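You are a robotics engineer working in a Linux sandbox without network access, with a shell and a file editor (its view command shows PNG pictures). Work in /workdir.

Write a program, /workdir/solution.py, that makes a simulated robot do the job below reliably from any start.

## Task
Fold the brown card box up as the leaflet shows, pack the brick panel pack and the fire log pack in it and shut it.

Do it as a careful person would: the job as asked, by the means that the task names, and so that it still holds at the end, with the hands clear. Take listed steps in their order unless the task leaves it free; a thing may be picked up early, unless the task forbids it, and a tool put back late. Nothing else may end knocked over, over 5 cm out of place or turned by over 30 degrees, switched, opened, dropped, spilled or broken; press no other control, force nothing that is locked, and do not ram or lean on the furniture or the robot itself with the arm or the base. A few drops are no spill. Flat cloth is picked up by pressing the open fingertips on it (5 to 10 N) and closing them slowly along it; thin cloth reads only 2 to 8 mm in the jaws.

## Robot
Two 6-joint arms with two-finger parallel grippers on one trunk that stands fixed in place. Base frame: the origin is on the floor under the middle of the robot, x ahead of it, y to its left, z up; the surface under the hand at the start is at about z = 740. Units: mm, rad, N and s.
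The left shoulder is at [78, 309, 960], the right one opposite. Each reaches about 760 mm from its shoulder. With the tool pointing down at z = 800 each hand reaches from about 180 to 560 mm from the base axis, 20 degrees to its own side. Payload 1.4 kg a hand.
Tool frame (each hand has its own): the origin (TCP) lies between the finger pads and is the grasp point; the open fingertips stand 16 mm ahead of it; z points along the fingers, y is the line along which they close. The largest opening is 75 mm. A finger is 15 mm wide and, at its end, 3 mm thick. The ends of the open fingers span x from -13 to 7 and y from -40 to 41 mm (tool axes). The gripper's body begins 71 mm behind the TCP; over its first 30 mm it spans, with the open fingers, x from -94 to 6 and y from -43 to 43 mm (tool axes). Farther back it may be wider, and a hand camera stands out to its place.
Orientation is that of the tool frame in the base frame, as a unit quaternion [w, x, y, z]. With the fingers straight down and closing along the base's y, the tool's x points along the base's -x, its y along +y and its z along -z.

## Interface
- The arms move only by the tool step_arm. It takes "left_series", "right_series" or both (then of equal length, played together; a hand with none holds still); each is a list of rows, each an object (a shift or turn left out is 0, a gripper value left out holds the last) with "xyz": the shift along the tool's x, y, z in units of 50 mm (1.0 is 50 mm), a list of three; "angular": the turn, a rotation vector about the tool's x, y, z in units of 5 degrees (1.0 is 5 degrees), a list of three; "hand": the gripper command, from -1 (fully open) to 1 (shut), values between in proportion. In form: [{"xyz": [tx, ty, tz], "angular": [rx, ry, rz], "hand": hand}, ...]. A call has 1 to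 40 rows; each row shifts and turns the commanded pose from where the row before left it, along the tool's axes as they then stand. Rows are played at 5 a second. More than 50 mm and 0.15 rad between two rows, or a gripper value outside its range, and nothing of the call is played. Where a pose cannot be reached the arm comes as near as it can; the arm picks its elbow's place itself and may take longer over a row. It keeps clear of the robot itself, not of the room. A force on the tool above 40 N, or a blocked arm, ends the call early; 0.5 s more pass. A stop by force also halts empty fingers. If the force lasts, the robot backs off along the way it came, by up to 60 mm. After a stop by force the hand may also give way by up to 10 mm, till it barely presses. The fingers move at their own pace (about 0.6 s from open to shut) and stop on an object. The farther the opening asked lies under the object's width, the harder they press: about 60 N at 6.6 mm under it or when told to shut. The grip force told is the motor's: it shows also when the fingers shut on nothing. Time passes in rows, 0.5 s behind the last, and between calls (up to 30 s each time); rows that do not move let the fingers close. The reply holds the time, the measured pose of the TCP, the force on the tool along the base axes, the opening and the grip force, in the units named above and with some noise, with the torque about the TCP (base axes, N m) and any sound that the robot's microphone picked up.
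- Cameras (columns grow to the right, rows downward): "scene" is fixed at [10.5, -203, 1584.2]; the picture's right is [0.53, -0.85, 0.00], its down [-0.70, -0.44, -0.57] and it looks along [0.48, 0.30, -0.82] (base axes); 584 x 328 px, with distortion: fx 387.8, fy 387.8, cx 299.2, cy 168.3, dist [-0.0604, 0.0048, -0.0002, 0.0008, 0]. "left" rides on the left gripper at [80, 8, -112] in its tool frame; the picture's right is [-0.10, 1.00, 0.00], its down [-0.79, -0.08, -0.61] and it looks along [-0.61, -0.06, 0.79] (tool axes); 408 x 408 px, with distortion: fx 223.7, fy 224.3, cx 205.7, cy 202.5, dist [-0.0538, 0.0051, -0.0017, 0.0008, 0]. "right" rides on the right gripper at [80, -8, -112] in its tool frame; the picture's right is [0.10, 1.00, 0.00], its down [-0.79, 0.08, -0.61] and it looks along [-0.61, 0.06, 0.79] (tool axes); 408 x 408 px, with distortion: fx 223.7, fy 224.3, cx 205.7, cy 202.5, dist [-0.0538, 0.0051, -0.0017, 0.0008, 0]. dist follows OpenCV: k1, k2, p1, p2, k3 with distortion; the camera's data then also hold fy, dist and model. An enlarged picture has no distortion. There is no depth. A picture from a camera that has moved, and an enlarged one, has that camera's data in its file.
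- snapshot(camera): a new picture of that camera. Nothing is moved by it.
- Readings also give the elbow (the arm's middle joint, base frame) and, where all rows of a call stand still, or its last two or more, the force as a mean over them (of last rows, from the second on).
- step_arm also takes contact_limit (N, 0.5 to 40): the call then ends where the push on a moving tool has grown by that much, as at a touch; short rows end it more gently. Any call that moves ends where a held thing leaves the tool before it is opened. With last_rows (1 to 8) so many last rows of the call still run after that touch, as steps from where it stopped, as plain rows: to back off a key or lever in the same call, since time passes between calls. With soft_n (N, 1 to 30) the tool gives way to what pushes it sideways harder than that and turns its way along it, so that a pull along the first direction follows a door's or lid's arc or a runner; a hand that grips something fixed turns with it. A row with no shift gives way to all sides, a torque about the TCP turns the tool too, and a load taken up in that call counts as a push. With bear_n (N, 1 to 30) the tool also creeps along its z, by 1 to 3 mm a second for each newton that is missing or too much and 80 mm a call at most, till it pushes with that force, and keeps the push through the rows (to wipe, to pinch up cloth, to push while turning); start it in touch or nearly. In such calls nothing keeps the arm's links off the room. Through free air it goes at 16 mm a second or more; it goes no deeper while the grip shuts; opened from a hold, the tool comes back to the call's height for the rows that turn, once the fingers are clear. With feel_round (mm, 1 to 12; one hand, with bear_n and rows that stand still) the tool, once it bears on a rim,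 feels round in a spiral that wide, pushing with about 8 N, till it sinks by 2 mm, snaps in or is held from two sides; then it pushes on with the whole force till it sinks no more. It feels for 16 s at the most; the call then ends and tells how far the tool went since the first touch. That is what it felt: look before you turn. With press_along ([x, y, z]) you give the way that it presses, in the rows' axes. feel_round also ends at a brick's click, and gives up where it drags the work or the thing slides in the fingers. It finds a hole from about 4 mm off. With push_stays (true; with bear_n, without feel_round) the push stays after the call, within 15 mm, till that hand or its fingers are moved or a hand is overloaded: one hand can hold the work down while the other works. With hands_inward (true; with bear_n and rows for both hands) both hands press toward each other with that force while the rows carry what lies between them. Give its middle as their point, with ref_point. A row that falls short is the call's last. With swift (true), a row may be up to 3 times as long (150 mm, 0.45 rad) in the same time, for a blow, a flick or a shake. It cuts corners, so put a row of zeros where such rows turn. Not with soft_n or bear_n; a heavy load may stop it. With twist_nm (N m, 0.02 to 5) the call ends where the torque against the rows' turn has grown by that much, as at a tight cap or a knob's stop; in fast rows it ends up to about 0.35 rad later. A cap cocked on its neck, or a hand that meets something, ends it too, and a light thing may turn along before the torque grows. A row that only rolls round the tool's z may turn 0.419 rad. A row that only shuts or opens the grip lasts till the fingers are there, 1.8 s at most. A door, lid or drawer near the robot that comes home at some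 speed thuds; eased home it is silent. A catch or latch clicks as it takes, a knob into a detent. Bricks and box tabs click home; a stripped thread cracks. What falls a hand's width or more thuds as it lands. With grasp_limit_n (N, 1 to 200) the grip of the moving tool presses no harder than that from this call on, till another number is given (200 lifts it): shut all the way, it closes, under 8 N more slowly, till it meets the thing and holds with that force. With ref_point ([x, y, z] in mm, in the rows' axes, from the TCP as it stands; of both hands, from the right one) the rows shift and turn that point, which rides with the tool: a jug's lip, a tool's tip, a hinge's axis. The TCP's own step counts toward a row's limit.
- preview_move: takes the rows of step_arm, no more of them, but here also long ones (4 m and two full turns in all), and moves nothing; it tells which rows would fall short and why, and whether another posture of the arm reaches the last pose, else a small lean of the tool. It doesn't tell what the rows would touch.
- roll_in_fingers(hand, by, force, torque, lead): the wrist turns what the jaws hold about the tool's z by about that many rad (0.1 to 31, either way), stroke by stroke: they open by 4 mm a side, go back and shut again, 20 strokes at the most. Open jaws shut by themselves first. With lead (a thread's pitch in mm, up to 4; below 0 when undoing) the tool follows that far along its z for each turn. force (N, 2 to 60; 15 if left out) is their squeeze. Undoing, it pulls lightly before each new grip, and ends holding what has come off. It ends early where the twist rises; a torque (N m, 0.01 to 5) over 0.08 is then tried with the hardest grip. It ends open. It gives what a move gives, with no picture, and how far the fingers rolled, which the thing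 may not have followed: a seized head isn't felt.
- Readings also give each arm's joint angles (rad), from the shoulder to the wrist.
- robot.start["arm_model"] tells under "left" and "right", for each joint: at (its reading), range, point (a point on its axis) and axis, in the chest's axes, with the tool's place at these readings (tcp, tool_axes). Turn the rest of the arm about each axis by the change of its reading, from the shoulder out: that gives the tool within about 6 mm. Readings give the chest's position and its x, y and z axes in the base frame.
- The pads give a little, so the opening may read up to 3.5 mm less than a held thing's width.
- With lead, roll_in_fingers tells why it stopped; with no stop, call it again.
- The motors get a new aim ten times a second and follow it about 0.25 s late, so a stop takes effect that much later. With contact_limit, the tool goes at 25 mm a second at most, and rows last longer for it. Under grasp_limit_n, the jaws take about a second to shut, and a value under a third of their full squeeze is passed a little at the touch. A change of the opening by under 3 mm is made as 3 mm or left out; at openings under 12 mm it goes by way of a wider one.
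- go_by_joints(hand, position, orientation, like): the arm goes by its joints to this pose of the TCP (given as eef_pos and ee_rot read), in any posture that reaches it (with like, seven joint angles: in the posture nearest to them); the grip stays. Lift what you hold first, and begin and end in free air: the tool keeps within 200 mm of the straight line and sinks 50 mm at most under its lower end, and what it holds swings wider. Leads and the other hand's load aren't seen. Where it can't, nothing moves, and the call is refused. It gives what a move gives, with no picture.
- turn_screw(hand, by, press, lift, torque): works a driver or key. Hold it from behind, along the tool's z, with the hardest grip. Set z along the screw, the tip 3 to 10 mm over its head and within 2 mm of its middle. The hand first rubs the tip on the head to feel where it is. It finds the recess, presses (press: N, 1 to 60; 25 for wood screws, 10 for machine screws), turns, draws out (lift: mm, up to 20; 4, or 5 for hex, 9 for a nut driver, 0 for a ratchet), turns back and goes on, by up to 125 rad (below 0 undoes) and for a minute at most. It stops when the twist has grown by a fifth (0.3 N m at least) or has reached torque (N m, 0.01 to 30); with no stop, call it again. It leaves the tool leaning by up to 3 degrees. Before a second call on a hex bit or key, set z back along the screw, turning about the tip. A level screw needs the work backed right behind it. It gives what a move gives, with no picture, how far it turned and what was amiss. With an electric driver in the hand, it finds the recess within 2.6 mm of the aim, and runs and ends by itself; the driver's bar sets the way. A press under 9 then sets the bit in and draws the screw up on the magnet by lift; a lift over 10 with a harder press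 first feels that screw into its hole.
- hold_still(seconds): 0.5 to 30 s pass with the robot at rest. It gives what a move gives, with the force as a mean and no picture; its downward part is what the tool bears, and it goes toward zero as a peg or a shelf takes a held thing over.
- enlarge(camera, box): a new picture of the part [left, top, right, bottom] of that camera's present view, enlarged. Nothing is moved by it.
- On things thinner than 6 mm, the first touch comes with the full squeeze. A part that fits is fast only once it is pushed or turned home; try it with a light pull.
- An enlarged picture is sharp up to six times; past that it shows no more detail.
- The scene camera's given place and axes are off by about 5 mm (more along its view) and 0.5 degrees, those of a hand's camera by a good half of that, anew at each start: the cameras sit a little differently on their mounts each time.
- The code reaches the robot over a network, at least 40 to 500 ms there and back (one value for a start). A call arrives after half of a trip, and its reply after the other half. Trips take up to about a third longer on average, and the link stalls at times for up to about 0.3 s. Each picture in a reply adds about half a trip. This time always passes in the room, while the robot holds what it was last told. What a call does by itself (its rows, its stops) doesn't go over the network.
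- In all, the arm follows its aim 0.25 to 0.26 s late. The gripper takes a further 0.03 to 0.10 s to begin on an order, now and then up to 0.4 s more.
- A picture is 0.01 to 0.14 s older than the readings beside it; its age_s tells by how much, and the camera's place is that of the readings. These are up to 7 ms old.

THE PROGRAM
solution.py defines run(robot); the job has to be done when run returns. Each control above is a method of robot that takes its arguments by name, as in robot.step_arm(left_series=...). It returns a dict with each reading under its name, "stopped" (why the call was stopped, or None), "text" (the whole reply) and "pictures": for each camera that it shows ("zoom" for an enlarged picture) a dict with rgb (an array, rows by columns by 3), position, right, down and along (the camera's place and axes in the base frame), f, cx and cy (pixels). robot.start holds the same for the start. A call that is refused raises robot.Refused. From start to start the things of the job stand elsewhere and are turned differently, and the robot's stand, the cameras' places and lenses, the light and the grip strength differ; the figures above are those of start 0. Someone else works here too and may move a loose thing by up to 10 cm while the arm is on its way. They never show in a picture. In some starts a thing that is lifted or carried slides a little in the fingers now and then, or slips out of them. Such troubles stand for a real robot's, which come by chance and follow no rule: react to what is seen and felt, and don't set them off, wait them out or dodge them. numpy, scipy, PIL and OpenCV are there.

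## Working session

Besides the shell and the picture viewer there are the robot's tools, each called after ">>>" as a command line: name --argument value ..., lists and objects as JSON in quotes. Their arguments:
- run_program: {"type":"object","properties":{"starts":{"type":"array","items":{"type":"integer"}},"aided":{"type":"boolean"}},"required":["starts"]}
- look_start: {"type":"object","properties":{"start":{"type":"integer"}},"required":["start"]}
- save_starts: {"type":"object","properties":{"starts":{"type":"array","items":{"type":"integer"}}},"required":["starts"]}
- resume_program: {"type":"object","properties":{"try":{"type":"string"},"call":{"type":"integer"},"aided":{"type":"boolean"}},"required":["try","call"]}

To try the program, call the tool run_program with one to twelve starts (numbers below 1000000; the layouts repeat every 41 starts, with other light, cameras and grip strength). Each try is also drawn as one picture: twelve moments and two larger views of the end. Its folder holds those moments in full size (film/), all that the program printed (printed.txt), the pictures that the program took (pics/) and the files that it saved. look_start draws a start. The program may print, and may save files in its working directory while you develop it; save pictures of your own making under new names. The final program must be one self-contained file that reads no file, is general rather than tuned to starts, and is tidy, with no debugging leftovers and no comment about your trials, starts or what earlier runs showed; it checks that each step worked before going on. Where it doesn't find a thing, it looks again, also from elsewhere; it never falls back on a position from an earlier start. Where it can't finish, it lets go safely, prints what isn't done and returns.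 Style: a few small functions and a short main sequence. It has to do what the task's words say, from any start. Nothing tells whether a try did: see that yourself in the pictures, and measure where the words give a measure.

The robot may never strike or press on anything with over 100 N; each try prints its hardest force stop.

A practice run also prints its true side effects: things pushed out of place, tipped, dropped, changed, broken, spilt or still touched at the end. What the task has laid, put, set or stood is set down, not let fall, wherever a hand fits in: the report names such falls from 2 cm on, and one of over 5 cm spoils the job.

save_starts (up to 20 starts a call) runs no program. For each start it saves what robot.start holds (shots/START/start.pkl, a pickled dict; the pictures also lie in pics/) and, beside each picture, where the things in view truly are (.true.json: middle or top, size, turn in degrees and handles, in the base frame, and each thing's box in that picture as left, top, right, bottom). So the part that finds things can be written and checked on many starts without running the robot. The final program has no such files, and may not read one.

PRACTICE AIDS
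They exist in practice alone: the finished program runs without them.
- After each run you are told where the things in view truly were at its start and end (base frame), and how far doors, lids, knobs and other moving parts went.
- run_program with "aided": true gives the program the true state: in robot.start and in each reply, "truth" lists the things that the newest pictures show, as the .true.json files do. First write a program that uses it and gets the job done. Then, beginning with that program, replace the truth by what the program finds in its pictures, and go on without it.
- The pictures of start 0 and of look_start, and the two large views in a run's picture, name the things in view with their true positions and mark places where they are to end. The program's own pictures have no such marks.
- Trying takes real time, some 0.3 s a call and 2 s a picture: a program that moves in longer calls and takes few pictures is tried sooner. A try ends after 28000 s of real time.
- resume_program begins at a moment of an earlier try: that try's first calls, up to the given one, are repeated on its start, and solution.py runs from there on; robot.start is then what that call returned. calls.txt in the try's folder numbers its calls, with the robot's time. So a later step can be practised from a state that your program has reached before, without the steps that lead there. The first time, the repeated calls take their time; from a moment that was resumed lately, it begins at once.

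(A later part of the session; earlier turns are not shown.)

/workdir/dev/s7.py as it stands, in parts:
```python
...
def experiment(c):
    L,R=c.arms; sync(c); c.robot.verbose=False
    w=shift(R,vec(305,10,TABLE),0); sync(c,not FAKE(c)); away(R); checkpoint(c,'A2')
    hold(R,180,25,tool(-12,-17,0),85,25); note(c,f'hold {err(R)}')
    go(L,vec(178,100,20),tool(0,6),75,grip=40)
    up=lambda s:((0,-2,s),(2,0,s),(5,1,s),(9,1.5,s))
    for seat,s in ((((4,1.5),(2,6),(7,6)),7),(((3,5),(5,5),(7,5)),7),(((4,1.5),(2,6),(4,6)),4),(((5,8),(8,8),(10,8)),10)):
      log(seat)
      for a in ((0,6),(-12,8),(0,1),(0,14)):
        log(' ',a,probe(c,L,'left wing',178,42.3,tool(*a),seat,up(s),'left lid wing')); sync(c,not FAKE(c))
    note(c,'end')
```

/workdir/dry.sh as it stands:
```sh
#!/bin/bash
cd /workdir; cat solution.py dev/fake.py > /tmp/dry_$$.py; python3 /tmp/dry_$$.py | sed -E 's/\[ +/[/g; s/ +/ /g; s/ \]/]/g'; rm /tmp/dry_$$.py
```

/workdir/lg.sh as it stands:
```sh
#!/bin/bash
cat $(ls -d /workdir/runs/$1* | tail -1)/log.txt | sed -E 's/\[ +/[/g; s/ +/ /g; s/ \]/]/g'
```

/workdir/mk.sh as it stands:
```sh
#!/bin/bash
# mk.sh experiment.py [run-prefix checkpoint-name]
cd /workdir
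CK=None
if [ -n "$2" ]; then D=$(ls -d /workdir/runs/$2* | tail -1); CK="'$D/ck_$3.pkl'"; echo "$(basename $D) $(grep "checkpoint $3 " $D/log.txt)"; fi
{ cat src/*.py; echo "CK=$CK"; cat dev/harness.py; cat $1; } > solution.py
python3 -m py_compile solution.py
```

```bash
cd /workdir; ./lg.sh
```

```text
== checkpoint A2 call 299
 > hold [-8. -5. -10.7] #306 box(304,11,742;-1) FW=89 IW=90 LB=83 LS=89 RB=85 RS=90 WT=89
((4, 1.5), (2, 6), (7, 6))
#322 675s L[172.2 92.5 2.2] e[-0.8 -1.9 1.5] w40.2 box(304,11,742;-1) FW=89 IW=90 LB=83 LS=89 RB=85 RS=90 WT=89 left hand out of reach, approached as far as the arm can: row 2 (row 2: the arm would meet the other arm; short by 13.0 mm and 0.035 rad)
Traceback (most recent call last):
 File "solution.py", line 689, in run
 try: experiment(c)
 ~~~~~~~~~~^^^
 File "solution.py", line 936, in experiment
 log(' ',a,probe(c,L,'left wing',178,42.3,tool(*a),seat,up(s),'left lid wing')); sync(c,not FAKE(c))
 ~~~~~^^^^^^^^^^^^^^^^^^^^^^^^^^^^^^^^^^^^^^^^^^^^^^^^^^^^^^^^^^^^^^
 File "solution.py", line 920, in probe
 arm.follow([(hinge + out * length, None, -out * inward - UP * down)], pace=2, rest=2); o.append(st())
 ~~~~~~~~~~^^^^^^^^^^^^^^^^^^^^^^^^^^^^^^^^^^^^^^^^^^^^^^^^^^^^^^^^^^^^^^^^^^^^^^^^^^^
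 File "solution.py", line 339, in follow
 self.cell.play({self: rows}, rest)
 ~~~~~~~~~~~~~~^^^^^^^^^^^^^^^^^^^^
 File "solution.py", line 380, in play
 raise Failed('a move was stopped: ' + stop)
<run_path>.Failed: a move was stopped: out of reach
```

```bash
cd /workdir && sed -i 's/hold(R,180,25,/hold(R,180,-25,/; s/    w=shift(R,vec(305,10,TABLE),0); sync(c,not FAKE(c)); away(R); checkpoint(c,.A2.)//' dev/s7.py && ./mk.sh "dev/s3.py dev/s4.py dev/s5.py dev/s7.py" 056 A2 && ./dry.sh | grep -E ">|rror|Fail"
```

```text
056_start0 == checkpoint A2 call 299
 > hold [0.7 -0.8 0.4] {}
 > end {}
```

>>> resume_program --try "056_start0" --call 299 --aided true

```text
start 0: the program ran to its end; ended at 941 s after 230 calls; force stops 0; side effects: order box lid is still touched; picture: runs/057_start0/film.png
truly, at the start (base frame, mm): brown card box middle [400.0, 26.0, 741.0], turned -66.0 degrees; brick panel pack middle [437.0, -188.0, 748.0], turned -82.0 degrees; brown card box inside top [402.0, 27.0, 743.0], turned -66.0 degrees; fire log pack middle [567.0, -209.0, 748.0], turned -74.0 degrees; brass tie rod middle [555.0, -309.0, 836.0], turned 90.0 degrees; brown card box right front ear middle [359.0, -103.0, 741.0], turned to -0.0 degrees (shut 90.0, open 0.0); brown card box right side middle [441.0, -67.0, 741.0], turned to -0.0 degrees (shut 90.0, open 0.0); stair tread middle [532.0, -420.0, 773.0], turned 96.0 degrees; brown card box inner wall middle [265.0, -32.0, 741.0], turned to -0.0 degrees (shut 90.0, open 0.0); brown card box wall top middle [292.0, -21.0, 741.0], turned to -0.0 degrees (shut 90.0, open 0.0); stair tread middle [653.0, -307.0, 773.0], turned 84.0 degrees; brown card box front wall middle [318.0, -10.0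, 741.0], turned to -0.0 degrees (shut 90.0, open 0.0); brown card box right back ear middle [523.0, -31.0, 741.0], turned to 0.0 degrees (shut 90.0, open 0.0); brown card box left back ear middle [441.0, 156.0, 741.0], turned to 0.0 degrees (shut 90.0, open 0.0); brown card box left lid wing middle [526.0, 181.0, 741.0], turned to 0.0 degrees (shut 90.0, open 0.0); brown card box back wall middle [483.0, 62.0, 741.0], turned to -0.0 degrees (shut 90.0, open 0.0)
truly, at the end (base frame, mm): brown card box middle [304.0, 11.0, 742.0], turned -91.0 degrees; brick panel pack middle [343.0, -398.0, 748.0], turned 180.0 degrees; brown card box inside top [305.0, 11.0, 743.0], turned -91.0 degrees; fire log pack middle [567.0, -209.0, 748.0], turned -74.0 degrees; brown card box left lid wing middle [482.0, 99.0, 742.0], turned to 1.1 degrees (shut 90.0, open 0.0); brown card box lid middle [478.0, 8.0, 741.0], turned to 0.1 degrees (shut 90.0, open 0.0); brown card box right lid wing middle [479.0, -82.0, 742.0], turned to 0.2 degrees (shut 90.0, open 0.0); brown card box lid flap middle [558.0, 7.0, 741.0], turned to 0.1 degrees (shut 90.0, open 0.0); brown card box back wall middle [393.0, 10.0, 742.0], turned to -0.1 degrees (shut 90.0, open 0.0); brown card box right back ear middle [366.0, -38.0, 767.0], turned to 84.8 degrees (shut 90.0, open 0.0); brown card box left back ear middle [368.0, 59.0, 767.0], turned to 83.1 degrees (shut 90.0, open 0.0); brown card box right side middle [302.0, -66.0, 767.0], turned to 89.6 degrees (shut 90.0, open 0.0); brown card box left side middle [305.0, 88.0, 767.0], turned to 89.1 degrees (shut 90.0, open 0.0); brown card box inner wall middle [246.0, 12.0, 767.0], turned to 90.2 degrees (shut 90.0, open 0.0); brown card box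 wall top middle [243.0, 12.0, 793.0], turned to 89.0 degrees (shut 90.0, open 0.0); brown card box front wall middle [239.0, 12.0, 767.0], turned to 89.4 degrees (shut 90.0, open 0.0)
truly, parts that move: brown card box right front ear turns from 90 (shut) to 0 (open) degrees: -0 at the start, -0 to -0 on the way, -0 at the end; brown card box right side turns from 90 (shut) to 0 (open) degrees: -0 at the start, -0 to 89.8 on the way, 89.6 at the end; brown card box inner wall turns from 90 (shut) to 0 (open) degrees: -0 at the start, -0 to 90.2 on the way, 90.2 at the end; brown card box wall top turns from 90 (shut) to 0 (open) degrees: -0 at the start, -0 to 89 on the way, 89 at the end; brown card box front wall turns from 90 (shut) to 0 (open) degrees: -0 at the start, -0 to 89.4 on the way, 89.4 at the end; brown card box right back ear turns from 90 (shut) to 0 (open) degrees: 0 at the start, 0 to 84.9 on the way, 84.8 at the end; brown card box left back ear turns from 90 (shut) to 0 (open) degrees: 0 at the start, 0 to 83.2 on the way, 83.1 at the end; brown card box left lid wing turns from 90 (shut) to 0 (open) degrees: 0 at the start, 0 to 6.1 on the way, 1.1 at the end
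```

```bash
cd /workdir; ./lg.sh
```

```text
 > hold [-9.3 -5.4 -10.8] #306 box(304,11,742;-1) FW=89 IW=90 LB=83 LS=89 RB=85 RS=90 WT=89
((4, 1.5), (2, 6), (7, 6))
 (0, 6) (6.6,-1.4|0.1)(0.0,-0.2|0.0)(-0.1,-2.0|-0.0)(-2.0,1.0|0.1)/(-2.5,1.9|0.1)(-2.5,4.0|1.7)(-2.4,4.0|1.9)(-2.7,7.1|4.5)
 (-12, 8) (8.6,-2.6|0.3)(-0.0,-0.2|0.3)(0.2,-1.6|0.2)(-1.2,0.3|0.3)/(-1.3,1.2|0.3)(-1.6,2.1|0.4)(-1.5,2.7|1.5)(-1.9,4.9|2.2)
 (0, 1) (5.8,1.0|0.0)(-0.3,2.4|0.0)(-0.7,-0.0|0.0)(-2.6,2.6|0.1)/(-2.4,3.6|0.1)(-2.4,3.6|0.3)(-2.7,6.1|2.5)(-46.9,17.8|0.7)
 (0, 14) (8.7,-2.1|0.7)(-0.1,-0.3|0.5)(0.4,-1.6|0.5)(-1.9,0.4|0.5)/(-2.0,1.3|0.5)(-2.4,2.2|0.7)(-2.3,3.6|2.1)(-2.2,5.0|3.6)
((3, 5), (5, 5), (7, 5))
 (0, 6) (8.7,-2.2|0.4)(5.0,-1.4|0.4)(3.7,-1.1|0.4)(-1.1,-0.6|0.4)/(-1.5,2.3|0.4)(-1.5,2.7|0.4)(-1.6,2.7|0.6)(-1.7,5.1|2.8)
 (-12, 8) (7.3,-1.6|0.3)(5.0,-1.9|0.3)(3.5,-1.6|0.3)(-1.9,-1.2|0.3)/(-1.3,1.0|0.3)(-1.5,1.9|0.4)(-1.4,2.1|0.6)(-1.3,3.3|1.7)
 (0, 1) (7.6,0.2|0.0)(5.0,0.6|0.0)(-0.7,2.8|0.1)(-2.0,2.7|0.1)/(-1.8,3.9|0.4)(-46.3,11.2|0.0)(-46.8,12.2|0.0)(-49.1,15.1|0.0)
 (0, 14) (9.0,-2.3|0.0)(4.9,-1.3|0.0)(4.5,-0.9|0.0)(-1.3,-0.9|-0.0)/(-1.6,1.3|0.0)(-1.7,2.9|1.8)(-1.6,4.1|2.5)(-1.7,4.5|2.7)
((4, 1.5), (2, 6), (4, 6))
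 (0, 6) (7.2,-0.9|0.7)(-1.2,0.4|0.7)(-0.3,-1.6|0.7)(-1.9,-0.7|0.6)/(-2.0,1.5|0.7)(-1.9,1.6|0.7)(-2.0,2.5|1.3)(-2.0,4.3|2.7)
 (-12, 8) (7.9,-1.3|0.4)(-0.5,-0.5|0.4)(0.7,-2.4|0.4)(0.1,-1.5|0.4)/(-0.0,0.4|0.4)(-0.1,1.3|0.4)(-0.0,1.7|0.9)(-0.4,3.4|1.6)
 (0, 1) (7.2,0.3|0.0)(-0.7,1.8|0.0)(-0.4,0.3|0.0)(-2.0,1.8|0.2)/(-2.3,2.8|0.2)(-2.1,3.8|1.1)(-2.3,4.5|1.6)(-2.3,5.4|1.8)
 (0, 14) (8.4,-1.6|0.8)(-0.3,-0.1|0.7)(0.0,-2.0|0.7)(-0.9,-0.9|0.6)/(-1.0,0.8|0.7)(-1.0,1.7|0.7)(-1.0,1.7|0.8)(-1.1,3.0|1.6)
((5, 8), (8, 8), (10, 8))
 (0, 6) (9.9,-1.8|0.7)(5.1,-2.0|0.7)(-2.0,0.8|0.7)(-3.2,0.7|0.7)/(-3.2,4.8|3.7)(-3.3,5.0|3.8)(-3.5,5.6|4.0)(-3.5,5.6|4.1)
 (-12, 8) (8.6,-1.4|0.2)(5.1,-2.0|0.2)(-2.1,0.4|0.1)(-3.1,0.4|0.1)/(-2.5,1.3|0.1)(-2.5,2.1|0.3)(-2.8,2.6|0.4)(-2.7,3.0|0.8)
 (0, 1) (6.3,0.6|0.0)(3.3,0.7|0.0)(-2.1,1.8|0.1)(-3.1,2.0|0.1)/(-3.2,3.6|0.1)(-3.7,6.1|2.7)(-66.5,18.7|0.7)(-68.3,22.9|0.7)
 (0, 14) (7.5,-1.7|0.7)(3.8,-1.2|0.7)(-3.0,0.1|0.4)(-3.1,0.1|0.4)/(-3.5,1.8|0.5)(-3.5,2.2|0.6)(-3.4,2.3|0.9)(-3.3,3.0|1.7)
 > end #529 box(304,11,742;-1) FW=89 IW=90 LB=83 LS=89 LW=1 RB=85 RS=90 WT=89
```

```bash
cd /workdir && ls && wc -l src/*.py dev/*.py && cat mk.sh dry.sh lg.sh off.sh
```

```text
__pycache__
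dev
dry.sh
geo0.py
lg.sh
mk.sh
off.sh
pics
runs
shots
solution.py
src
start0
   55 src/00_head.py
   68 src/05_model.py
   23 src/08_hand.py
  204 src/10_arm.py
   47 src/20_cell.py
  133 src/30_calib.py
  104 src/50_fold.py
   32 dev/base0.py
   61 dev/base1.py
   16 dev/e1.py
   10 dev/e10.py
   18 dev/e2.py
   20 dev/e3.py
   19 dev/e4.py
    5 dev/e5.py
   28 dev/e6.py
   29 dev/e7.py
   29 dev/e8.py
   35 dev/e9.py
  111 dev/fake.py
   46 dev/flatfit.py
   18 dev/g1.py
   18 dev/g2.py
    4 dev/h1.py
   24 dev/h2.py
   67 dev/harness.py
   21 dev/kin.py
   49 dev/model.py
   11 dev/plot.py
   34 dev/s1.py
   41 dev/s2.py
  133 dev/s3.py
   26 dev/s4.py
   47 dev/s5.py
   38 dev/s6.py
   29 dev/s7.py
   10 dev/sheet.py
   16 dev/v1.py
 1679 total
#!/bin/bash
# mk.sh experiment.py [run-prefix checkpoint-name]
cd /workdir
CK=None
if [ -n "$2" ]; then D=$(ls -d /workdir/runs/$2* | tail -1); CK="'$D/ck_$3.pkl'"; echo "$(basename $D) $(grep "checkpoint $3 " $D/log.txt)"; fi
{ cat src/*.py; echo "CK=$CK"; cat dev/harness.py; cat $1; } > solution.py
python3 -m py_compile solution.py
#!/bin/bash
cd /workdir; cat solution.py dev/fake.py > /tmp/dry_$$.py; python3 /tmp/dry_$$.py | sed -E 's/\[ +/[/g; s/ +/ /g; s/ \]/]/g'; rm /tmp/dry_$$.py
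#!/bin/bash
cat $(ls -d /workdir/runs/$1* | tail -1)/log.txt | sed -E 's/\[ +/[/g; s/ +/ /g; s/ \]/]/g'
#!/bin/bash
# run a script offline with the library
cd /workdir; { cat src/*.py; echo "CK=None"; cat dev/harness.py dev/plot.py; cat "$@"; } > /tmp/off_$$.py; python3 /tmp/off_$$.py; rm /tmp/off_$$.py
```

```bash
cd /workdir && cat src/00_head.py src/05_model.py src/08_hand.py src/10_arm.py
```

```text
"""Fold the card box as the leaflet shows, pack the two packs and shut the lid. Units: mm, N, s; angles in degrees
unless they are joint angles or rotation vectors (rad)."""
import re

import cv2
import numpy as np
from scipy.optimize import least_squares
from scipy.spatial.transform import Rotation as Rot

TABLE = 740.0
UP = np.array([0.0, 0.0, 1.0])
DOWN = np.diag([-1.0, 1.0, -1.0])       # the tool pointing straight down, its camera toward the robot
TIP = np.array([0.0, 0.0, 16.0])        # the end of the shut fingers in the tool frame


class Failed(Exception):
    """A step did not work and could not be made good."""


def vec(*values):
    return np.array(values, float)


def unit(v):
    return v / (np.linalg.norm(v, axis=-1, keepdims=True) + 1e-12)


def rmat(v):
    return cv2.Rodrigues(np.asarray(v, float))[0]


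def rvec(R):
    return Rot.from_matrix(R).as_rotvec()


def rx(angle):
    return rmat([np.radians(angle), 0, 0])


def ry(angle):
    return rmat([0, np.radians(angle), 0])


def rz(angle):
    return rmat([0, 0, np.radians(angle)])


def cosd(angle):
    return np.cos(np.radians(angle))


def sind(angle):
    return np.sin(np.radians(angle))


THICK = 2.8


def mirrored(half):
    return half + [(u, -v) for u, v in half[::-1]]


def box_panels():
    """name: (parent, a point of the crease, its axis, outline); u runs from the front wall to the lid, v to the left."""
    panels = {
        'floor': (None, (0, 0), (0, 0), mirrored([(-64, 76.5), (64, 76.5)])),
        'front': ('floor', (-64, 0), (0, 1), mirrored([(-115, 77), (-64, 77)])),
        'top': ('front', (-115, 0), (0, 1), mirrored([(-122, 73.5), (-115, 73.5)])),
        'inner': ('top', (-122, 0), (0, 1), mirrored([(-170, 24), (-173, 26.5), (-173, 57.5), (-170, 60),
                                                       (-170, 70.5), (-122, 73.5)])),
        'back': ('floor', (64, 0), (0, -1), mirrored([(64, 76.3), (115, 76.3)])),
        'lid': ('back', (115, 0), (0, -1), mirrored([(115, 72.3), (233, 72.3)])),
        'tuck': ('lid', (233, 0), (0, -1), mirrored([(233, 66.5), (275.5, 55)]))}
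    ear = [(61, 79.5), (119.4, 79.5), (119.4, 114.8), (100, 125.2), (61, 125.2)]
    wing = [(121.3, 72), (226, 72), (210, 114.3), (168, 114.3), (153, 106.2), (139.7, 97.8), (130.5, 89.8), (124.4, 81.3)]
    for s, name in ((1, 'left'), (-1, 'right')):
        panels[name + ' side'] = ('floor', (0, 76.5 * s), (s, 0), [(u, v * s) for u, v in
                                                                    [(-61, 76.5), (61, 76.5), (61, 127.3), (-61, 127.3)]])
        panels[name + ' front ear'] = (name + ' side', (-61, 0), (0, 1), [(-u, v * s) for u, v in ear])
        panels[name + ' back ear'] = (name + ' side', (61, 0), (0, -1), [(u, v * s) for u, v in ear])
        panels[name + ' wing'] = ('lid', (0, 72 * s), (s, 0), [(u, v * s) for u, v in wing])
    return panels


PANELS = box_panels()
SLOTS = [[(-59, 23.5 * s), (-54.5, 23.5 * s), (-54.5, 60 * s), (-59, 60 * s)] for s in (1, -1)]


def panel_frames(angles):
    """name: (R, t) that takes the panel from the flat blank to its place in the box frame."""
    frames = {'floor': (np.eye(3), np.zeros(3))}
    for name, (parent, point, axis, _) in PANELS.items():
        if parent:
            (R, t), point = frames[parent], vec(*point, THICK / 2)
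            turn = rmat(vec(*axis, 0) * np.radians(angles.get(name, 0)))
            frames[name] = (R @ turn, t + R @ (point - turn @ point))
    return frames


def crease(name, angles, along=0):
    """A point of the panel's crease, and the way in which the panel points when flat and when folded square."""
    parent, point, axis, _ = PANELS[name]
    R, t = panel_frames(angles)[parent]
    return R @ (vec(*point, THICK / 2) + along * np.abs(vec(*axis, 0))) + t, R @ np.cross(UP, vec(*axis, 0)), R @ UP


def project(pic, P, pose=None):
    pos, R = pose if pose is not None else cam_pose(pic)
    d = (P - pos) @ R
    z = np.maximum(d[..., 2], 1e-3)
    x, y = d[..., 0] / z, d[..., 1] / z
    if 'dist' in pic:
        k1, k2, p1, p2 = pic['dist'][:4]
        r2 = np.minimum(x * x + y * y, 4.0)
        g = 1 + k1 * r2 + k2 * r2 * r2
        x, y = x * g + 2 * p1 * x * y + p2 * (r2 + 2 * x * x), y * g + p1 * (r2 + 2 * y * y) + 2 * p2 * x * y
    return np.stack([pic['f'] * x + pic['cx'], pic.get('fy', pic['f']) * y + pic['cy']], -1)


def cam_pose(pic):
    return np.array(pic['position']), Rot.from_matrix(np.array([pic['right'], pic['down'], pic['along']]).T).as_matrix()


def block(xs, ys, zs):
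    return np.array([(x, y, z) for x in xs for y in ys for z in zs], float)


def hand_solids(opening):
    """The hand as convex pieces, in tool axes from the tip."""
    sections = [(0, -5, 3), (-26, -29, 6), (-48, -50, 15), (-65, -93, 23.5), (-82, -93, 23.5)]   # z, least x, thickness
    solids = [np.vstack([block((x, 6.5), (s * opening / 2, s * (opening / 2 + t)), (z,)) for z, x, t in pair])
              for s in (1, -1) for pair in zip(sections, sections[1:])]
    return solids + [block((-90, 7), (-44, 44), (-78, -102)), block((-93, -15), (-29, 29), (-102, -160))]




def tool(lean_x=0, lean_y=0, roll=0):
    """Tool axes: rolled from DOWN, then with the wrist leaning by so much toward x and y."""
    return rmat(np.radians(vec(-lean_y, lean_x, 0))) @ rz(roll) @ DOWN


def foremost(R, way, y=(-3, 3)):
    """The corner of the fingers' end that lies foremost along the way, from the tip."""
    corners = block((-5, 6.5), y, (0,)) @ R.T
    return corners[np.argmax(corners @ way)]
# ---------------------------------------------------------------- arms

JOINTS = [0, 1, 3, 4, 5, 6]
STIFFNESS = vec(80, 80, 80, 10, 10, 10) * 1000          # N mm / rad
SLACK = np.radians([0.16, 0.03, 0, 0.08, 0.12, 0.12])   # half the play between a motor and its link
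DEAD_BAND = np.radians([0.5, 1.3, 0.9, 0.75, 0.8, 0.6])  # first guess of how far friction keeps a joint from its aim


class Arm:
    """One arm: its kinematics, its calibration, and rows that make up for the friction in its joints."""

    def __init__(self, cell, side, start):
        self.cell, self.side, self.sign = cell, side, 1 if side == 'left' else -1
        model, chest = start['arm_model'][side], np.array(start['chest position'])
        self.rest = np.array(model['at'])[JOINTS]
        self.limits = np.array(model['range'])[JOINTS]
        self.points = np.array(model['point'])[JOINTS] + chest
        self.axes = unit(np.array(model['axis'])[JOINTS])
        self.rest_R = Rot.from_matrix(np.array(model['tool_axes']).T).as_matrix()
        self.rest_tip = np.array(model['tcp']) + chest + self.rest_R @ TIP
        position, R = cam_pose(start['pictures'][side])
        self.mount = (self.rest_R.T @ (position - self.rest_tip), self.rest_R.T @ R)
        self.offset = np.zeros(6)                       # true joint angles less the readings
        self.base = (np.zeros(3), np.eye(3))            # how the arm's foot is truly shifted and tilted
        self.lag = np.array([-DEAD_BAND, DEAD_BAND])    # aim less reading after a move backward, forward
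        self.goal = self.rest.copy()                    # where the joints are meant to be (as read)
        self.aim = self.rest.copy()                     # where they are told to be
        self.way = np.zeros(6)                          # the way in which each joint last went
        self.turned = self.rest.copy()                  # where it began to go that way
        self.load = np.zeros(6)                         # how far its aim lies beyond its goal, to push
        self.grip = 75.0

    def fk(self, q):
        """Tip, tool axes, and a point and the axis of each joint."""
        R, t, points, axes = np.eye(3), np.zeros(3), [], []
        for point, axis, turn in zip(self.points, self.axes, q - self.rest):
            points.append(R @ point + t)
            axes.append(R @ axis)
            Ri = rmat(axis * turn)
            t, R = t + R @ (point - Ri @ point), R @ Ri
        return R @ self.rest_tip + t, R @ self.rest_R, np.array(points), np.array(axes)

    def truly(self, q):
        """What fk gives, for the arm as it truly stands at these readings."""
        sag = vec(0, 0.007 * np.sin(q[1]), 0, 0.013 * np.sin(q[1:4].sum()) * np.sin(q[4]), 0, 0)
        tip, R, points, axes = self.fk(q + self.offset + sag)
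        foot, (shift, tilt) = self.points[0], self.base
        return foot + shift + tilt @ (tip - foot), tilt @ R, foot + shift + (points - foot) @ tilt.T, axes @ tilt.T

    def ik(self, p, R, q, margin=0.06):
        """Joint readings near q that truly put the tip at (p, R), and by how many mm they miss it."""
        low, high = self.limits[:, 0] + margin, self.limits[:, 1] - margin
        low[2] = 0.42
        for _ in range(40):
            tip, axes_now, points, axes = self.truly(q)
            error = np.r_[p - tip, 150 * cv2.Rodrigues(R @ axes_now.T)[0].ravel()]
            if np.linalg.norm(error) < 0.05:
                break
            J = np.vstack([np.cross(axes, tip - points).T, 150 * axes.T])
            step = np.linalg.solve(J.T @ J + 30 * np.eye(6), J.T @ error)
            before, q = q, np.clip(q + step * min(1, 0.5 / np.abs(step).max()), low, high)
            if np.abs(q - before).max() < 1e-4:
                break
        return q, np.linalg.norm(error)

    def motors(self):
        return np.array(self.cell.last[self.side + '_joint angles'])[JOINTS]

    def joints(self):
        return np.clip(self.turned, self.motors() - SLACK, self.motors() + SLACK)

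    def pose(self):
        return self.truly(self.joints())[:2]

    def meant(self):
        return self.truly(self.goal)[:2]

    def camera(self, q):
        tip, R = self.truly(q)[:2]
        return tip + R @ self.mount[0], R @ self.mount[1]

    def line(self, poses, pace):
        """Joint goals along straight lines through the poses, pace mm apart."""
        (p0, R0), q, goals = self.meant(), self.goal, []
        for p, R in poses:
            R = R0 if R is None else R
            turn = rvec(R0.T @ R)
            n = int(max(1, np.ceil(np.linalg.norm(p - p0) / pace), np.ceil(np.linalg.norm(turn) / min(0.1, pace / 150))))
            for s in np.arange(1, n + 1) / n:
                q, miss = self.ik(p0 + (p - p0) * s, R0 @ rmat(turn * s), q)
                if miss > 3:
                    raise Failed(f'the {self.side} arm cannot reach {np.round(p)}')
                goals.append(q)
            p0, R0 = p, R
        return goals

    def sweep(self, q, pace=35):
        """Joint goals on the straight way in joint space to q, easing out."""
        poses = [self.fk(self.goal + (q - self.goal) * s)[:2] for s in np.linspace(0, 1, 9)]
        length = max(max(np.linalg.norm(b[0] - a[0]) / pace, np.linalg.norm(rvec(a[1].T @ b[1])) / 0.1)
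                     for a, b in zip(poses, poses[1:])) * 8
        shares = np.arange(1, int(length) + 2) / (int(length) + 1)
        shares = np.r_[shares[:-1], 1 - shares[0] / 3, 1]
        return [self.goal + (q - self.goal) * s for s in shares]

    def command(self, aim, grip):
        """The rows of step_arm that take the commanded pose to these joint angles."""
        start, (p0, R0), (p1, R1) = self.aim, self.fk(self.aim)[:2], self.fk(aim)[:2]
        count, rows = 1 + int(max(np.linalg.norm(p1 - p0) / 46, np.linalg.norm(rvec(R0.T @ R1)) / 0.14)), []
        for share in np.arange(1, count + 1) / count:
            p1, R1 = self.fk(start + (aim - start) * share)[:2]
            rows.append({'xyz': list(R0.T @ (p1 - R1 @ TIP - p0 + R0 @ TIP) / 50), 'angular': list(np.degrees(rvec(R0.T @ R1)) / 5)})
            p0, R0 = p1, R1
        self.aim = aim
        if grip is not None:
            rows[0]['hand'] = 1 - grip / 37.5
        return rows

    def rows(self, goals, push=None):
        """Rows that take the joints through the goals, led by the friction's lag, pushing with the force `push`."""
        rows = []
        for q in goals:
            tip, _, points, axes = self.truly(q)
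            load = np.zeros(6) if push is None else np.cross(axes, tip - points) @ push / STIFFNESS
            step, strain = q - self.goal, load - self.load
            way = np.where(np.abs(step) > 4e-4, np.sign(step), np.where(np.abs(strain) > 2e-3, np.sign(strain), self.way))
            self.turned, self.way, self.load = np.where(way != self.way, self.goal, self.turned), way, load
            lead = load + self.lag.mean(0) + way * (self.lag[1] - self.lag[0]) / 2
            rows.append([np.clip(q + lead, self.limits[:, 0] + 0.02, self.limits[:, 1] - 0.02), None])
            self.goal = q
        return rows

    def run(self, goals, push=None, grip=None, rest=1):
        self.cell.play({self: self.with_grip(self.rows(goals, push), grip)}, rest)

    def clasp(self, force):
        """Shut the fingers with that force; tells the opening."""
        self.cell.play({self: self.with_grip([], 0)}, rest=7, grasp_limit_n=force)
        return self.cell.last[self.side + '_gripper_width']

    def with_grip(self, rows, grip=None):
        if grip is not None:
            rows = rows or [[self.aim, None]]
            rows[0][1] = self.grip = float(np.clip(grip, 0, 75))
        return rows

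    def learn(self):
        """After a move through free air: note how far each joint lags its aim."""
        lag = self.aim - self.joints()
        for j in np.flatnonzero(self.way):
            k = int(self.way[j] > 0)
            guess = self.way[j] * DEAD_BAND[j]
            self.lag[k, j] += 0.7 * (np.clip(lag[j], guess - 0.02, guess + 0.02) - self.lag[k, j])

    def settle(self, tolerance=1.2, tries=4):
        """In free air: nudge the joints till the tip is where it is meant to be."""
        goal = self.goal
        for _ in range(tries):
            self.learn()
            if np.linalg.norm(self.pose()[0] - self.meant()[0]) < tolerance:
                break
            now = self.joints()
            self.goal = np.where(np.abs(goal - now) > 0.0015, now, goal)
            self.run([goal], rest=2)

    def move(self, *poses, pace=12, push=None, grip=None, settle=False):
        self.run(self.line(poses, pace), push, grip)
        if settle:
            self.settle()

    def travel(self, p, R, grip=None, settle=True):
        q, miss = self.ik(p, R, self.goal)
        if miss > 3:
            raise Failed(f'the {self.side} arm cannot reach {np.round(p)}')
        self.run(self.sweep(q), grip=grip, rest=2)
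        if settle:
            self.settle()

    def reaches(self, poses):
        q = self.rest
        for p, R in poses:
            q, miss = self.ik(p, R, q, margin=0.16)
            if miss > 0.5:
                return False
        return True

    def follow(self, steps, pace=12, rest=1):
        """Go through (position, axes, force[, opening]) of the box frame in one call."""
        cell, rows = self.cell, []
        for p, R, push, *grip in steps:
            goals = self.line([(cell.at(*p), None if R is None else cell.turn @ R)], pace)
            rows += self.with_grip(self.rows(goals, cell.turn @ push), *grip)
        self.cell.play({self: rows}, rest)

    def insist(self, way, force, most):
        """Push harder along the way till the tip is where it is meant to be; tells how far short it stays."""
        (tip, _, points, axes), way = self.truly(self.goal), self.cell.turn @ way
        give = np.sum((np.cross(axes, tip - points) @ way) ** 2 / STIFFNESS)
        while (short := (tip - self.pose()[0]) @ way) > 1.5 and force < most:
            force = min(most, force + max(0.5, short / give))
            self.run([self.goal], push=way * force, rest=2)
        return short
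```

```bash
cd /workdir && cat src/20_cell.py src/30_calib.py src/50_fold.py
```

```text
class Cell:
    """The robot with both arms, its last readings, and the place of the box."""

    def __init__(self, robot):
        self.robot, self.last = robot, robot.start
        self.left, self.right = Arm(self, 'left', robot.start), Arm(self, 'right', robot.start)
        self.arms = (self.left, self.right)
        self.angles = dict.fromkeys(PANELS, 0.0)

    def play(self, series, rest=1, **options):
        """Play each arm's [aim, opening] together. Card that slides out between the fingers is no reason to stop."""
        count = max(map(len, series.values())) + rest
        series = {arm: rows + [[rows[-1][0], None]] * (count - len(rows)) for arm, rows in series.items()}
        done = 0
        while done < count:
            calls, ends = {arm.side + '_series': [] for arm in series}, []
            while done + len(ends) < count and max(ends, default=0) < 36:
                parts = [arm.command(*rows[done + len(ends)]) for arm, rows in series.items()]
                for rows, part in zip(calls.values(), parts):
                    rows += part + [{'xyz': [0, 0, 0]}] * (max(map(len, parts)) - len(part))
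                ends.append(len(rows))
            self.last = self.robot.step_arm(**calls, **options)
            stop = self.last['stopped'] or ('out of reach' if 'out of reach' in self.last['text'] else '')
            if stop:
                for arm in series:
                    arm.aim = arm.motors()
                if 'left the tool' not in stop:
                    for arm in series:
                        arm.goal = arm.aim
                    raise Failed('a move was stopped: ' + stop)
                ends = [end for end in ends if end < int(re.search(r'row (\d+)', stop).group(1))]
            done += len(ends)

    def snapshot(self, camera):
        return self.robot.snapshot(camera=camera)['pictures'][camera]

    def at(self, *p):
        return self.origin + self.turn @ vec(*p)

    def local(self, p):
        return (p - self.origin) @ self.turn

    @property
    def heading(self):
        return np.degrees(np.arctan2(self.turn[1, 0], self.turn[0, 0]))


# ---------------------------------------------------------------- calibration on the flat blank

def flat_outline(step=4):
    """Points on the outline of the flat blank, their outward normals, and whether they face open table."""
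    sheet = np.zeros((2400, 4000), np.uint8)
    outlines = [panel[3] for panel in PANELS.values()]
    for outline, value in [(o, 1) for o in outlines] + [(o, 0) for o in SLOTS]:
        cv2.fillPoly(sheet, [np.round((np.array(outline) + [190, 150]) * 8).astype(np.int32)], value)

    def card(p):
        return sheet[int((p[1] + 150) * 8), int((p[0] + 190) * 8)]

    points, normals, clear = [], [], []
    for outline in outlines + SLOTS:
        for a, b in zip(np.array(outline, float), np.roll(outline, -1, 0)):
            count, normal = int(np.linalg.norm(b - a) / step), unit(vec(b[1] - a[1], a[0] - b[0]))
            for p in a + np.outer((np.arange(count) + 0.5) / max(count, 1), b - a):
                if card(p - normal) != card(p + normal):
                    out = normal if card(p - normal) else -normal
                    points.append([*p, THICK])
                    normals.append([*out, 0])
                    clear.append(not card(p + 6 * out))
    return np.array(points), np.array(normals), np.array(clear)


FLAT = flat_outline()


def brownness(rgb):
    rgb = rgb.astype(np.float32)
    return (rgb[..., 0] - rgb[..., 2]) / (rgb.sum(-1) + 30)


def own_hand_mask(pic, arm):
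    mask = np.zeros(pic['rgb'].shape[:2], np.uint8)
    for solid in hand_solids(arm.grip):
        solid = np.c_[solid[:, :2], np.maximum(solid[:, 2], -125)]
        cv2.fillConvexPoly(mask, cv2.convexHull(project(pic, solid, arm.mount).clip(-999, 999).astype(np.int32)), 1)
    return cv2.dilate(mask, np.ones((15, 15)))


def sample(image, xy, interpolation=cv2.INTER_LINEAR):
    xy = xy.astype(np.float32)
    return cv2.remap(image, xy[..., 0], xy[..., 1], interpolation, borderMode=cv2.BORDER_REPLICATE)


def fit_flat(pic, pose, hidden, radii=(30, 22, 14, 8, 5, 3, 2, 2)):
    """The camera's pose in the frame of the flat blank, its square-root information, and the share of edges found."""
    points, normals, clear = FLAT
    rgb = pic['rgb'].astype(np.float32)
    coarse = cv2.GaussianBlur(brownness(rgb), (0, 0), 0.7)
    fine = cv2.GaussianBlur(rgb[..., 0] - rgb[..., 2], (0, 0), 0.6) / 400

    def moved(x):
        return pose[0] + x[:3], rmat(x[3:]) @ pose[1]

    x = np.zeros(6)
    for radius in radii:
        uv = project(pic, points, moved(x))
        along = project(pic, points + np.cross(normals, UP), moved(x)) - uv
        out = unit(np.c_[along[:, 1], -along[:, 0]])
        out *= np.sign(((project(pic, points + normals, moved(x)) - uv) * out).sum(1))[:, None]
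        seen = (uv > 3).all(1) & (uv < np.array(fine.shape[::-1]) - 4).all(1) & (clear | (radius < 6))
        seen &= ((points - moved(x)[0]) @ moved(x)[1][:, 2] > 20) & (sample(hidden, uv[None], cv2.INTER_NEAREST)[0] == 0)
        steps = np.arange(-radius - 1, radius + 1.1, 0.25)
        grid = uv[:, None] + steps[None, :, None] * out[:, None]
        profile = sample(coarse if radius > 2 else fine, grid)
        drop = (profile[:, :-8] - profile[:, 8:]) * (sample(hidden, grid, cv2.INTER_NEAREST)[:, 4:-4] == 0)
        best = np.argmax(drop * (1 - 0.4 * np.abs(steps[4:-4]) / radius), 1)
        use = seen & (drop[np.arange(len(best)), best] > 0.03)
        if use.sum() < 25:
            return None
        target = uv + steps[4:-4][best, None] * out

        def misfit(x):
            return np.r_[((project(pic, points[use], moved(x)) - target[use]) * out[use]).sum(1), x[:3] / 20, x[3:] / 0.08]

        result = least_squares(misfit, x, loss='cauchy', f_scale=max(0.4, radius / 5), x_scale=[1, 1, 1, .005, .005, .005])
        x = result.x
    return moved(x), np.sum(np.abs(misfit(x)[:-6]) < 0.8), seen.sum()


def solve_calibration(cell, looks):
    """Joint offsets, camera mounts and arm feet that best explain the looks (arm, joints, camera in the box frame)."""
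    mounts = [arm.mount for arm in cell.arms]
    origin, turn = cell.origin, cell.turn
    spread = np.r_[(0.3, 0.3, 0.002) if getattr(cell, 'trust', 0) else (30, 30, 0.1),
                   np.tile([.015, .02, .03, .035, .035, .03, 2, 2, 2, .005, .005, .005, 6, 6, 6, .01, .01], 2)]

    def misfit(x):
        y = x * spread
        cell.origin, cell.turn = origin + [y[0], y[1], 0], rmat(UP * y[2]) @ turn
        for arm, mount, z in zip(cell.arms, mounts, y[3:].reshape(2, -1)):
            arm.offset, arm.mount, arm.base = z[:6], (mount[0] + z[6:9], rmat(z[9:12]) @ mount[1]), (z[12:15], rmat([*z[15:], 0]))
        errors = [x]
        for arm, q, (position, R) in looks:
            p, axes = arm.camera(q)
            lever = -arm.mount[0] @ arm.mount[1]
            errors += [(p + axes @ lever - cell.at(*position + R @ lever)) / 0.6, rvec(axes @ (cell.turn @ R).T) / 0.004]
        return np.concatenate(errors)

    result = least_squares(misfit, np.zeros(len(spread)))
    return misfit(result.x)[len(spread):].reshape(-1, 6)


def park(arm):
    s = 1 if arm.side == 'left' else -1
    arm.travel(vec(290, 330 * s, 990), ry(-15) @ DOWN, settle=False)


def calibrate(cell):
    looks = []
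    for arm, other, s in ((cell.left, cell.right, 1), (cell.right, cell.left, -1)):
        park(other)
        heading = np.degrees(np.arctan2(*(cell.origin - arm.points[0])[1::-1]))
        for u, v, z, *attitude in [(0, 0, 130, -20, 0, 0), (60, 40, 70, -12, 33, 40), (-40, 60, 60, -10, -28, -40),
                                   (60, -40, 60, -10, 0, -70), (-30, -40, 60, -45, 0, 0), (0, 40, 50, 0, 10, 70)]:
            p, R = cell.at(u, v, z), rz(heading) @ tool(*attitude)
            if arm.ik(p, R, arm.goal)[1] > 1:
                continue
            arm.travel(p, R, grip=0)
            cell.last = cell.robot.hold_still(seconds=0.6)
            pic = cell.snapshot(arm.side)
            position, axes = arm.camera(arm.joints())
            fit = fit_flat(pic, (cell.local(position), cell.turn.T @ axes), own_hand_mask(pic, arm))
            if fit and fit[1] > max(60, 0.6 * fit[2]):
                looks.append((arm, arm.joints(), fit[0]))
    res = solve_calibration(cell, looks)
    cell.looks = looks
    log('calib rms', res.std(0), [(np.degrees(a.offset), a.mount[0], a.base[0]) for a in cell.arms], cell.origin, np.degrees(rvec(cell.turn)))
    park(cell.right)




# ---------------------------------------------------------------- folding

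def within_reach(arm, R, *points):
    """These tool axes, leaning toward the arm's foot as far as it takes to reach all the points (box frame)."""
    cell = arm.cell
    back = unit((cell.local(arm.points[0]) - points[0]) * [1, 1, 0])
    for lean in range(0, 45, 3):
        leaning = rmat(np.cross(UP, back) * np.radians(lean)) @ R
        if arm.reaches([(cell.at(*p - 12 * back), cell.turn @ leaning) for p in points]):
            return leaning
    raise Failed(f'the {arm.side} arm cannot reach the box at {np.round(points[0])}')


def go(arm, p, R, height, grip=0):
    """Up to that height, over, and down to the point p of the box frame."""
    cell = arm.cell
    rise(arm, height)
    arm.travel(cell.at(*p[:2], height), cell.turn @ R, grip=grip, settle=False)
    arm.move((cell.at(*p), None), pace=20, settle=True)


def rise(arm, height):
    p = arm.meant()[0]
    if p[2] < TABLE + height - 1:
        arm.move((p + UP * min(10, TABLE + height - p[2]), None), (vec(*p[:2], TABLE + height), None), pace=20)


def hold(arm, u, v, R, height=75, force=20):
    """Press the shut fingers on the card."""
    R = within_reach(arm, R, vec(u, v, 0), vec(u, v, height))
    p = vec(u, v, THICK - foremost(R, -UP)[2])
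    go(arm, p + 7 * UP, R, height)
    arm.follow([(p, None, -UP * f) for f in (1, force / 2, force)], pace=4)


def lift(arm, hinge, out, length, R, height=75, top=70, squeeze=7, force=3.5):
    """Raise a flap that lies flat: the pad of one open finger presses on its edge and swings it up."""
    cell = arm.cell
    R = within_reach(arm, R, hinge + out * length, hinge - out * 10 + UP * height)
    y = 20 * np.sign(R[:, 1] @ out)
    hinge = vec(*hinge[:2], 0) - foremost(R, -UP, (y,)) + UP * 3 * abs(R[2, 1])
    go(arm, hinge + out * (length + 7) + 5 * UP, R, height, grip=40)
    arm.follow([(hinge + out * (length + 7), None, -UP * down) for down in (1, 5)], pace=3, rest=2)
    hinge[2] = cell.local(arm.pose()[0])[2]
    for inward, down in ((4, 1.5), (2, 6), (squeeze, 6)):
        arm.follow([(hinge + out * length, None, -out * inward - UP * down)], pace=2, rest=2)
    seat = cell.local(arm.pose()[0]) - hinge - out * length
    steps = []
    for a in range(10, top + 1, 10):
        along, across = out * cosd(a) + UP * sind(a), UP * cosd(a) - out * sind(a)
        steps.append((hinge + along * length, None, across * min(a / 4, force) - along * squeeze))
    arm.follow(steps, pace=50, rest=0)
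    end = cell.local(arm.pose()[0]) - hinge
    log('   seat', seat, 'end r %.1f a %.0f' % (np.hypot(end @ out, end[2]), np.degrees(np.arctan2(end[2], end @ out))))
    return (cell.local(arm.meant()[0]) - hinge - end) @ along < 10 and end @ out > 0


def swing(arm, hinge, flat, square, radius, first, last, R0, force, most, R1=None):
    """Push a flap round its crease with the shut fingers, from the first angle to the last."""
    steps = []
    for a in np.linspace(first, last, int(abs(last - first) / 8) + 2):
        across = square * cosd(a) - flat * sind(a)
        R = R0 if R1 is None else R0 @ rmat(rvec(R0.T @ R1) * np.clip((a - 50) / 100, 0, 1))
        p = hinge + radius * (flat * cosd(a) + square * sind(a)) - across * (THICK / 2 + foremost(R, across) @ across)
        steps.append((p, R, across * force * min(1, abs(a - first) / 50)))
    arm.follow(steps)
    if most:
        return arm.insist(across, force, most)


def drag(cell, origin, heading, grips, height=85, force=9):
    """Slide the box to that place with both hands' fingers pressed on it.
    grips: arm: (u, v, the tool's lean and roll in the room at the start, and at the end)."""
    for arm, (u, v, begin, _) in grips.items():
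        hold(arm, u, v, cell.turn.T @ tool(*begin), height, force)
    start, first = cell.origin, cell.heading
    count = int(max(np.linalg.norm(origin - start) / 10, abs(heading - first) / 4)) + 2
    series = {arm: [] for arm in grips}
    for share in np.arange(1, count + 1) / count:
        cell.origin, cell.turn = start + (origin - start) * share, rz(first + (heading - first) * share)
        for arm, (u, v, begin, end) in grips.items():
            R = tool(*vec(*begin) + share * (vec(*end) - begin))
            p = cell.at(u, v, THICK - foremost(R, -UP)[2])
            series[arm] += arm.rows(arm.line([(p, R)], 50), force * (0.55 * unit(p - arm.meant()[0]) - UP))
    cell.play(series, rest=2)
    cell.play({arm: arm.rows(arm.line([(arm.pose()[0] + UP * z, None) for z in (4, 12, height)], 20)) for arm in grips})


def shift(arm, origin, heading, roll=0):
    """Take the box by the arm's own side wall and slide it to that place."""
    cell, p, R = arm.cell, vec(0, 76.5 * arm.sign, 30), tool(0, 0, roll)
    go(arm, p + vec(0, 7 * arm.sign, 0), R, 90, grip=60)
    arm.follow([(p, R, 0 * UP, 14)])
    width = arm.clasp(25)
    start, first, poses = cell.origin, cell.heading, []
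    for share in np.linspace(0, 1, 13)[1:]:
        cell.origin, cell.turn = start + (origin - start) * share, rz(first + (heading - first) * share)
        poses.append((cell.at(*p), cell.turn @ R))
    arm.move(*poses, settle=True)
    arm.run([arm.goal], grip=50, rest=3)
    rise(arm, 90)
    return width
```

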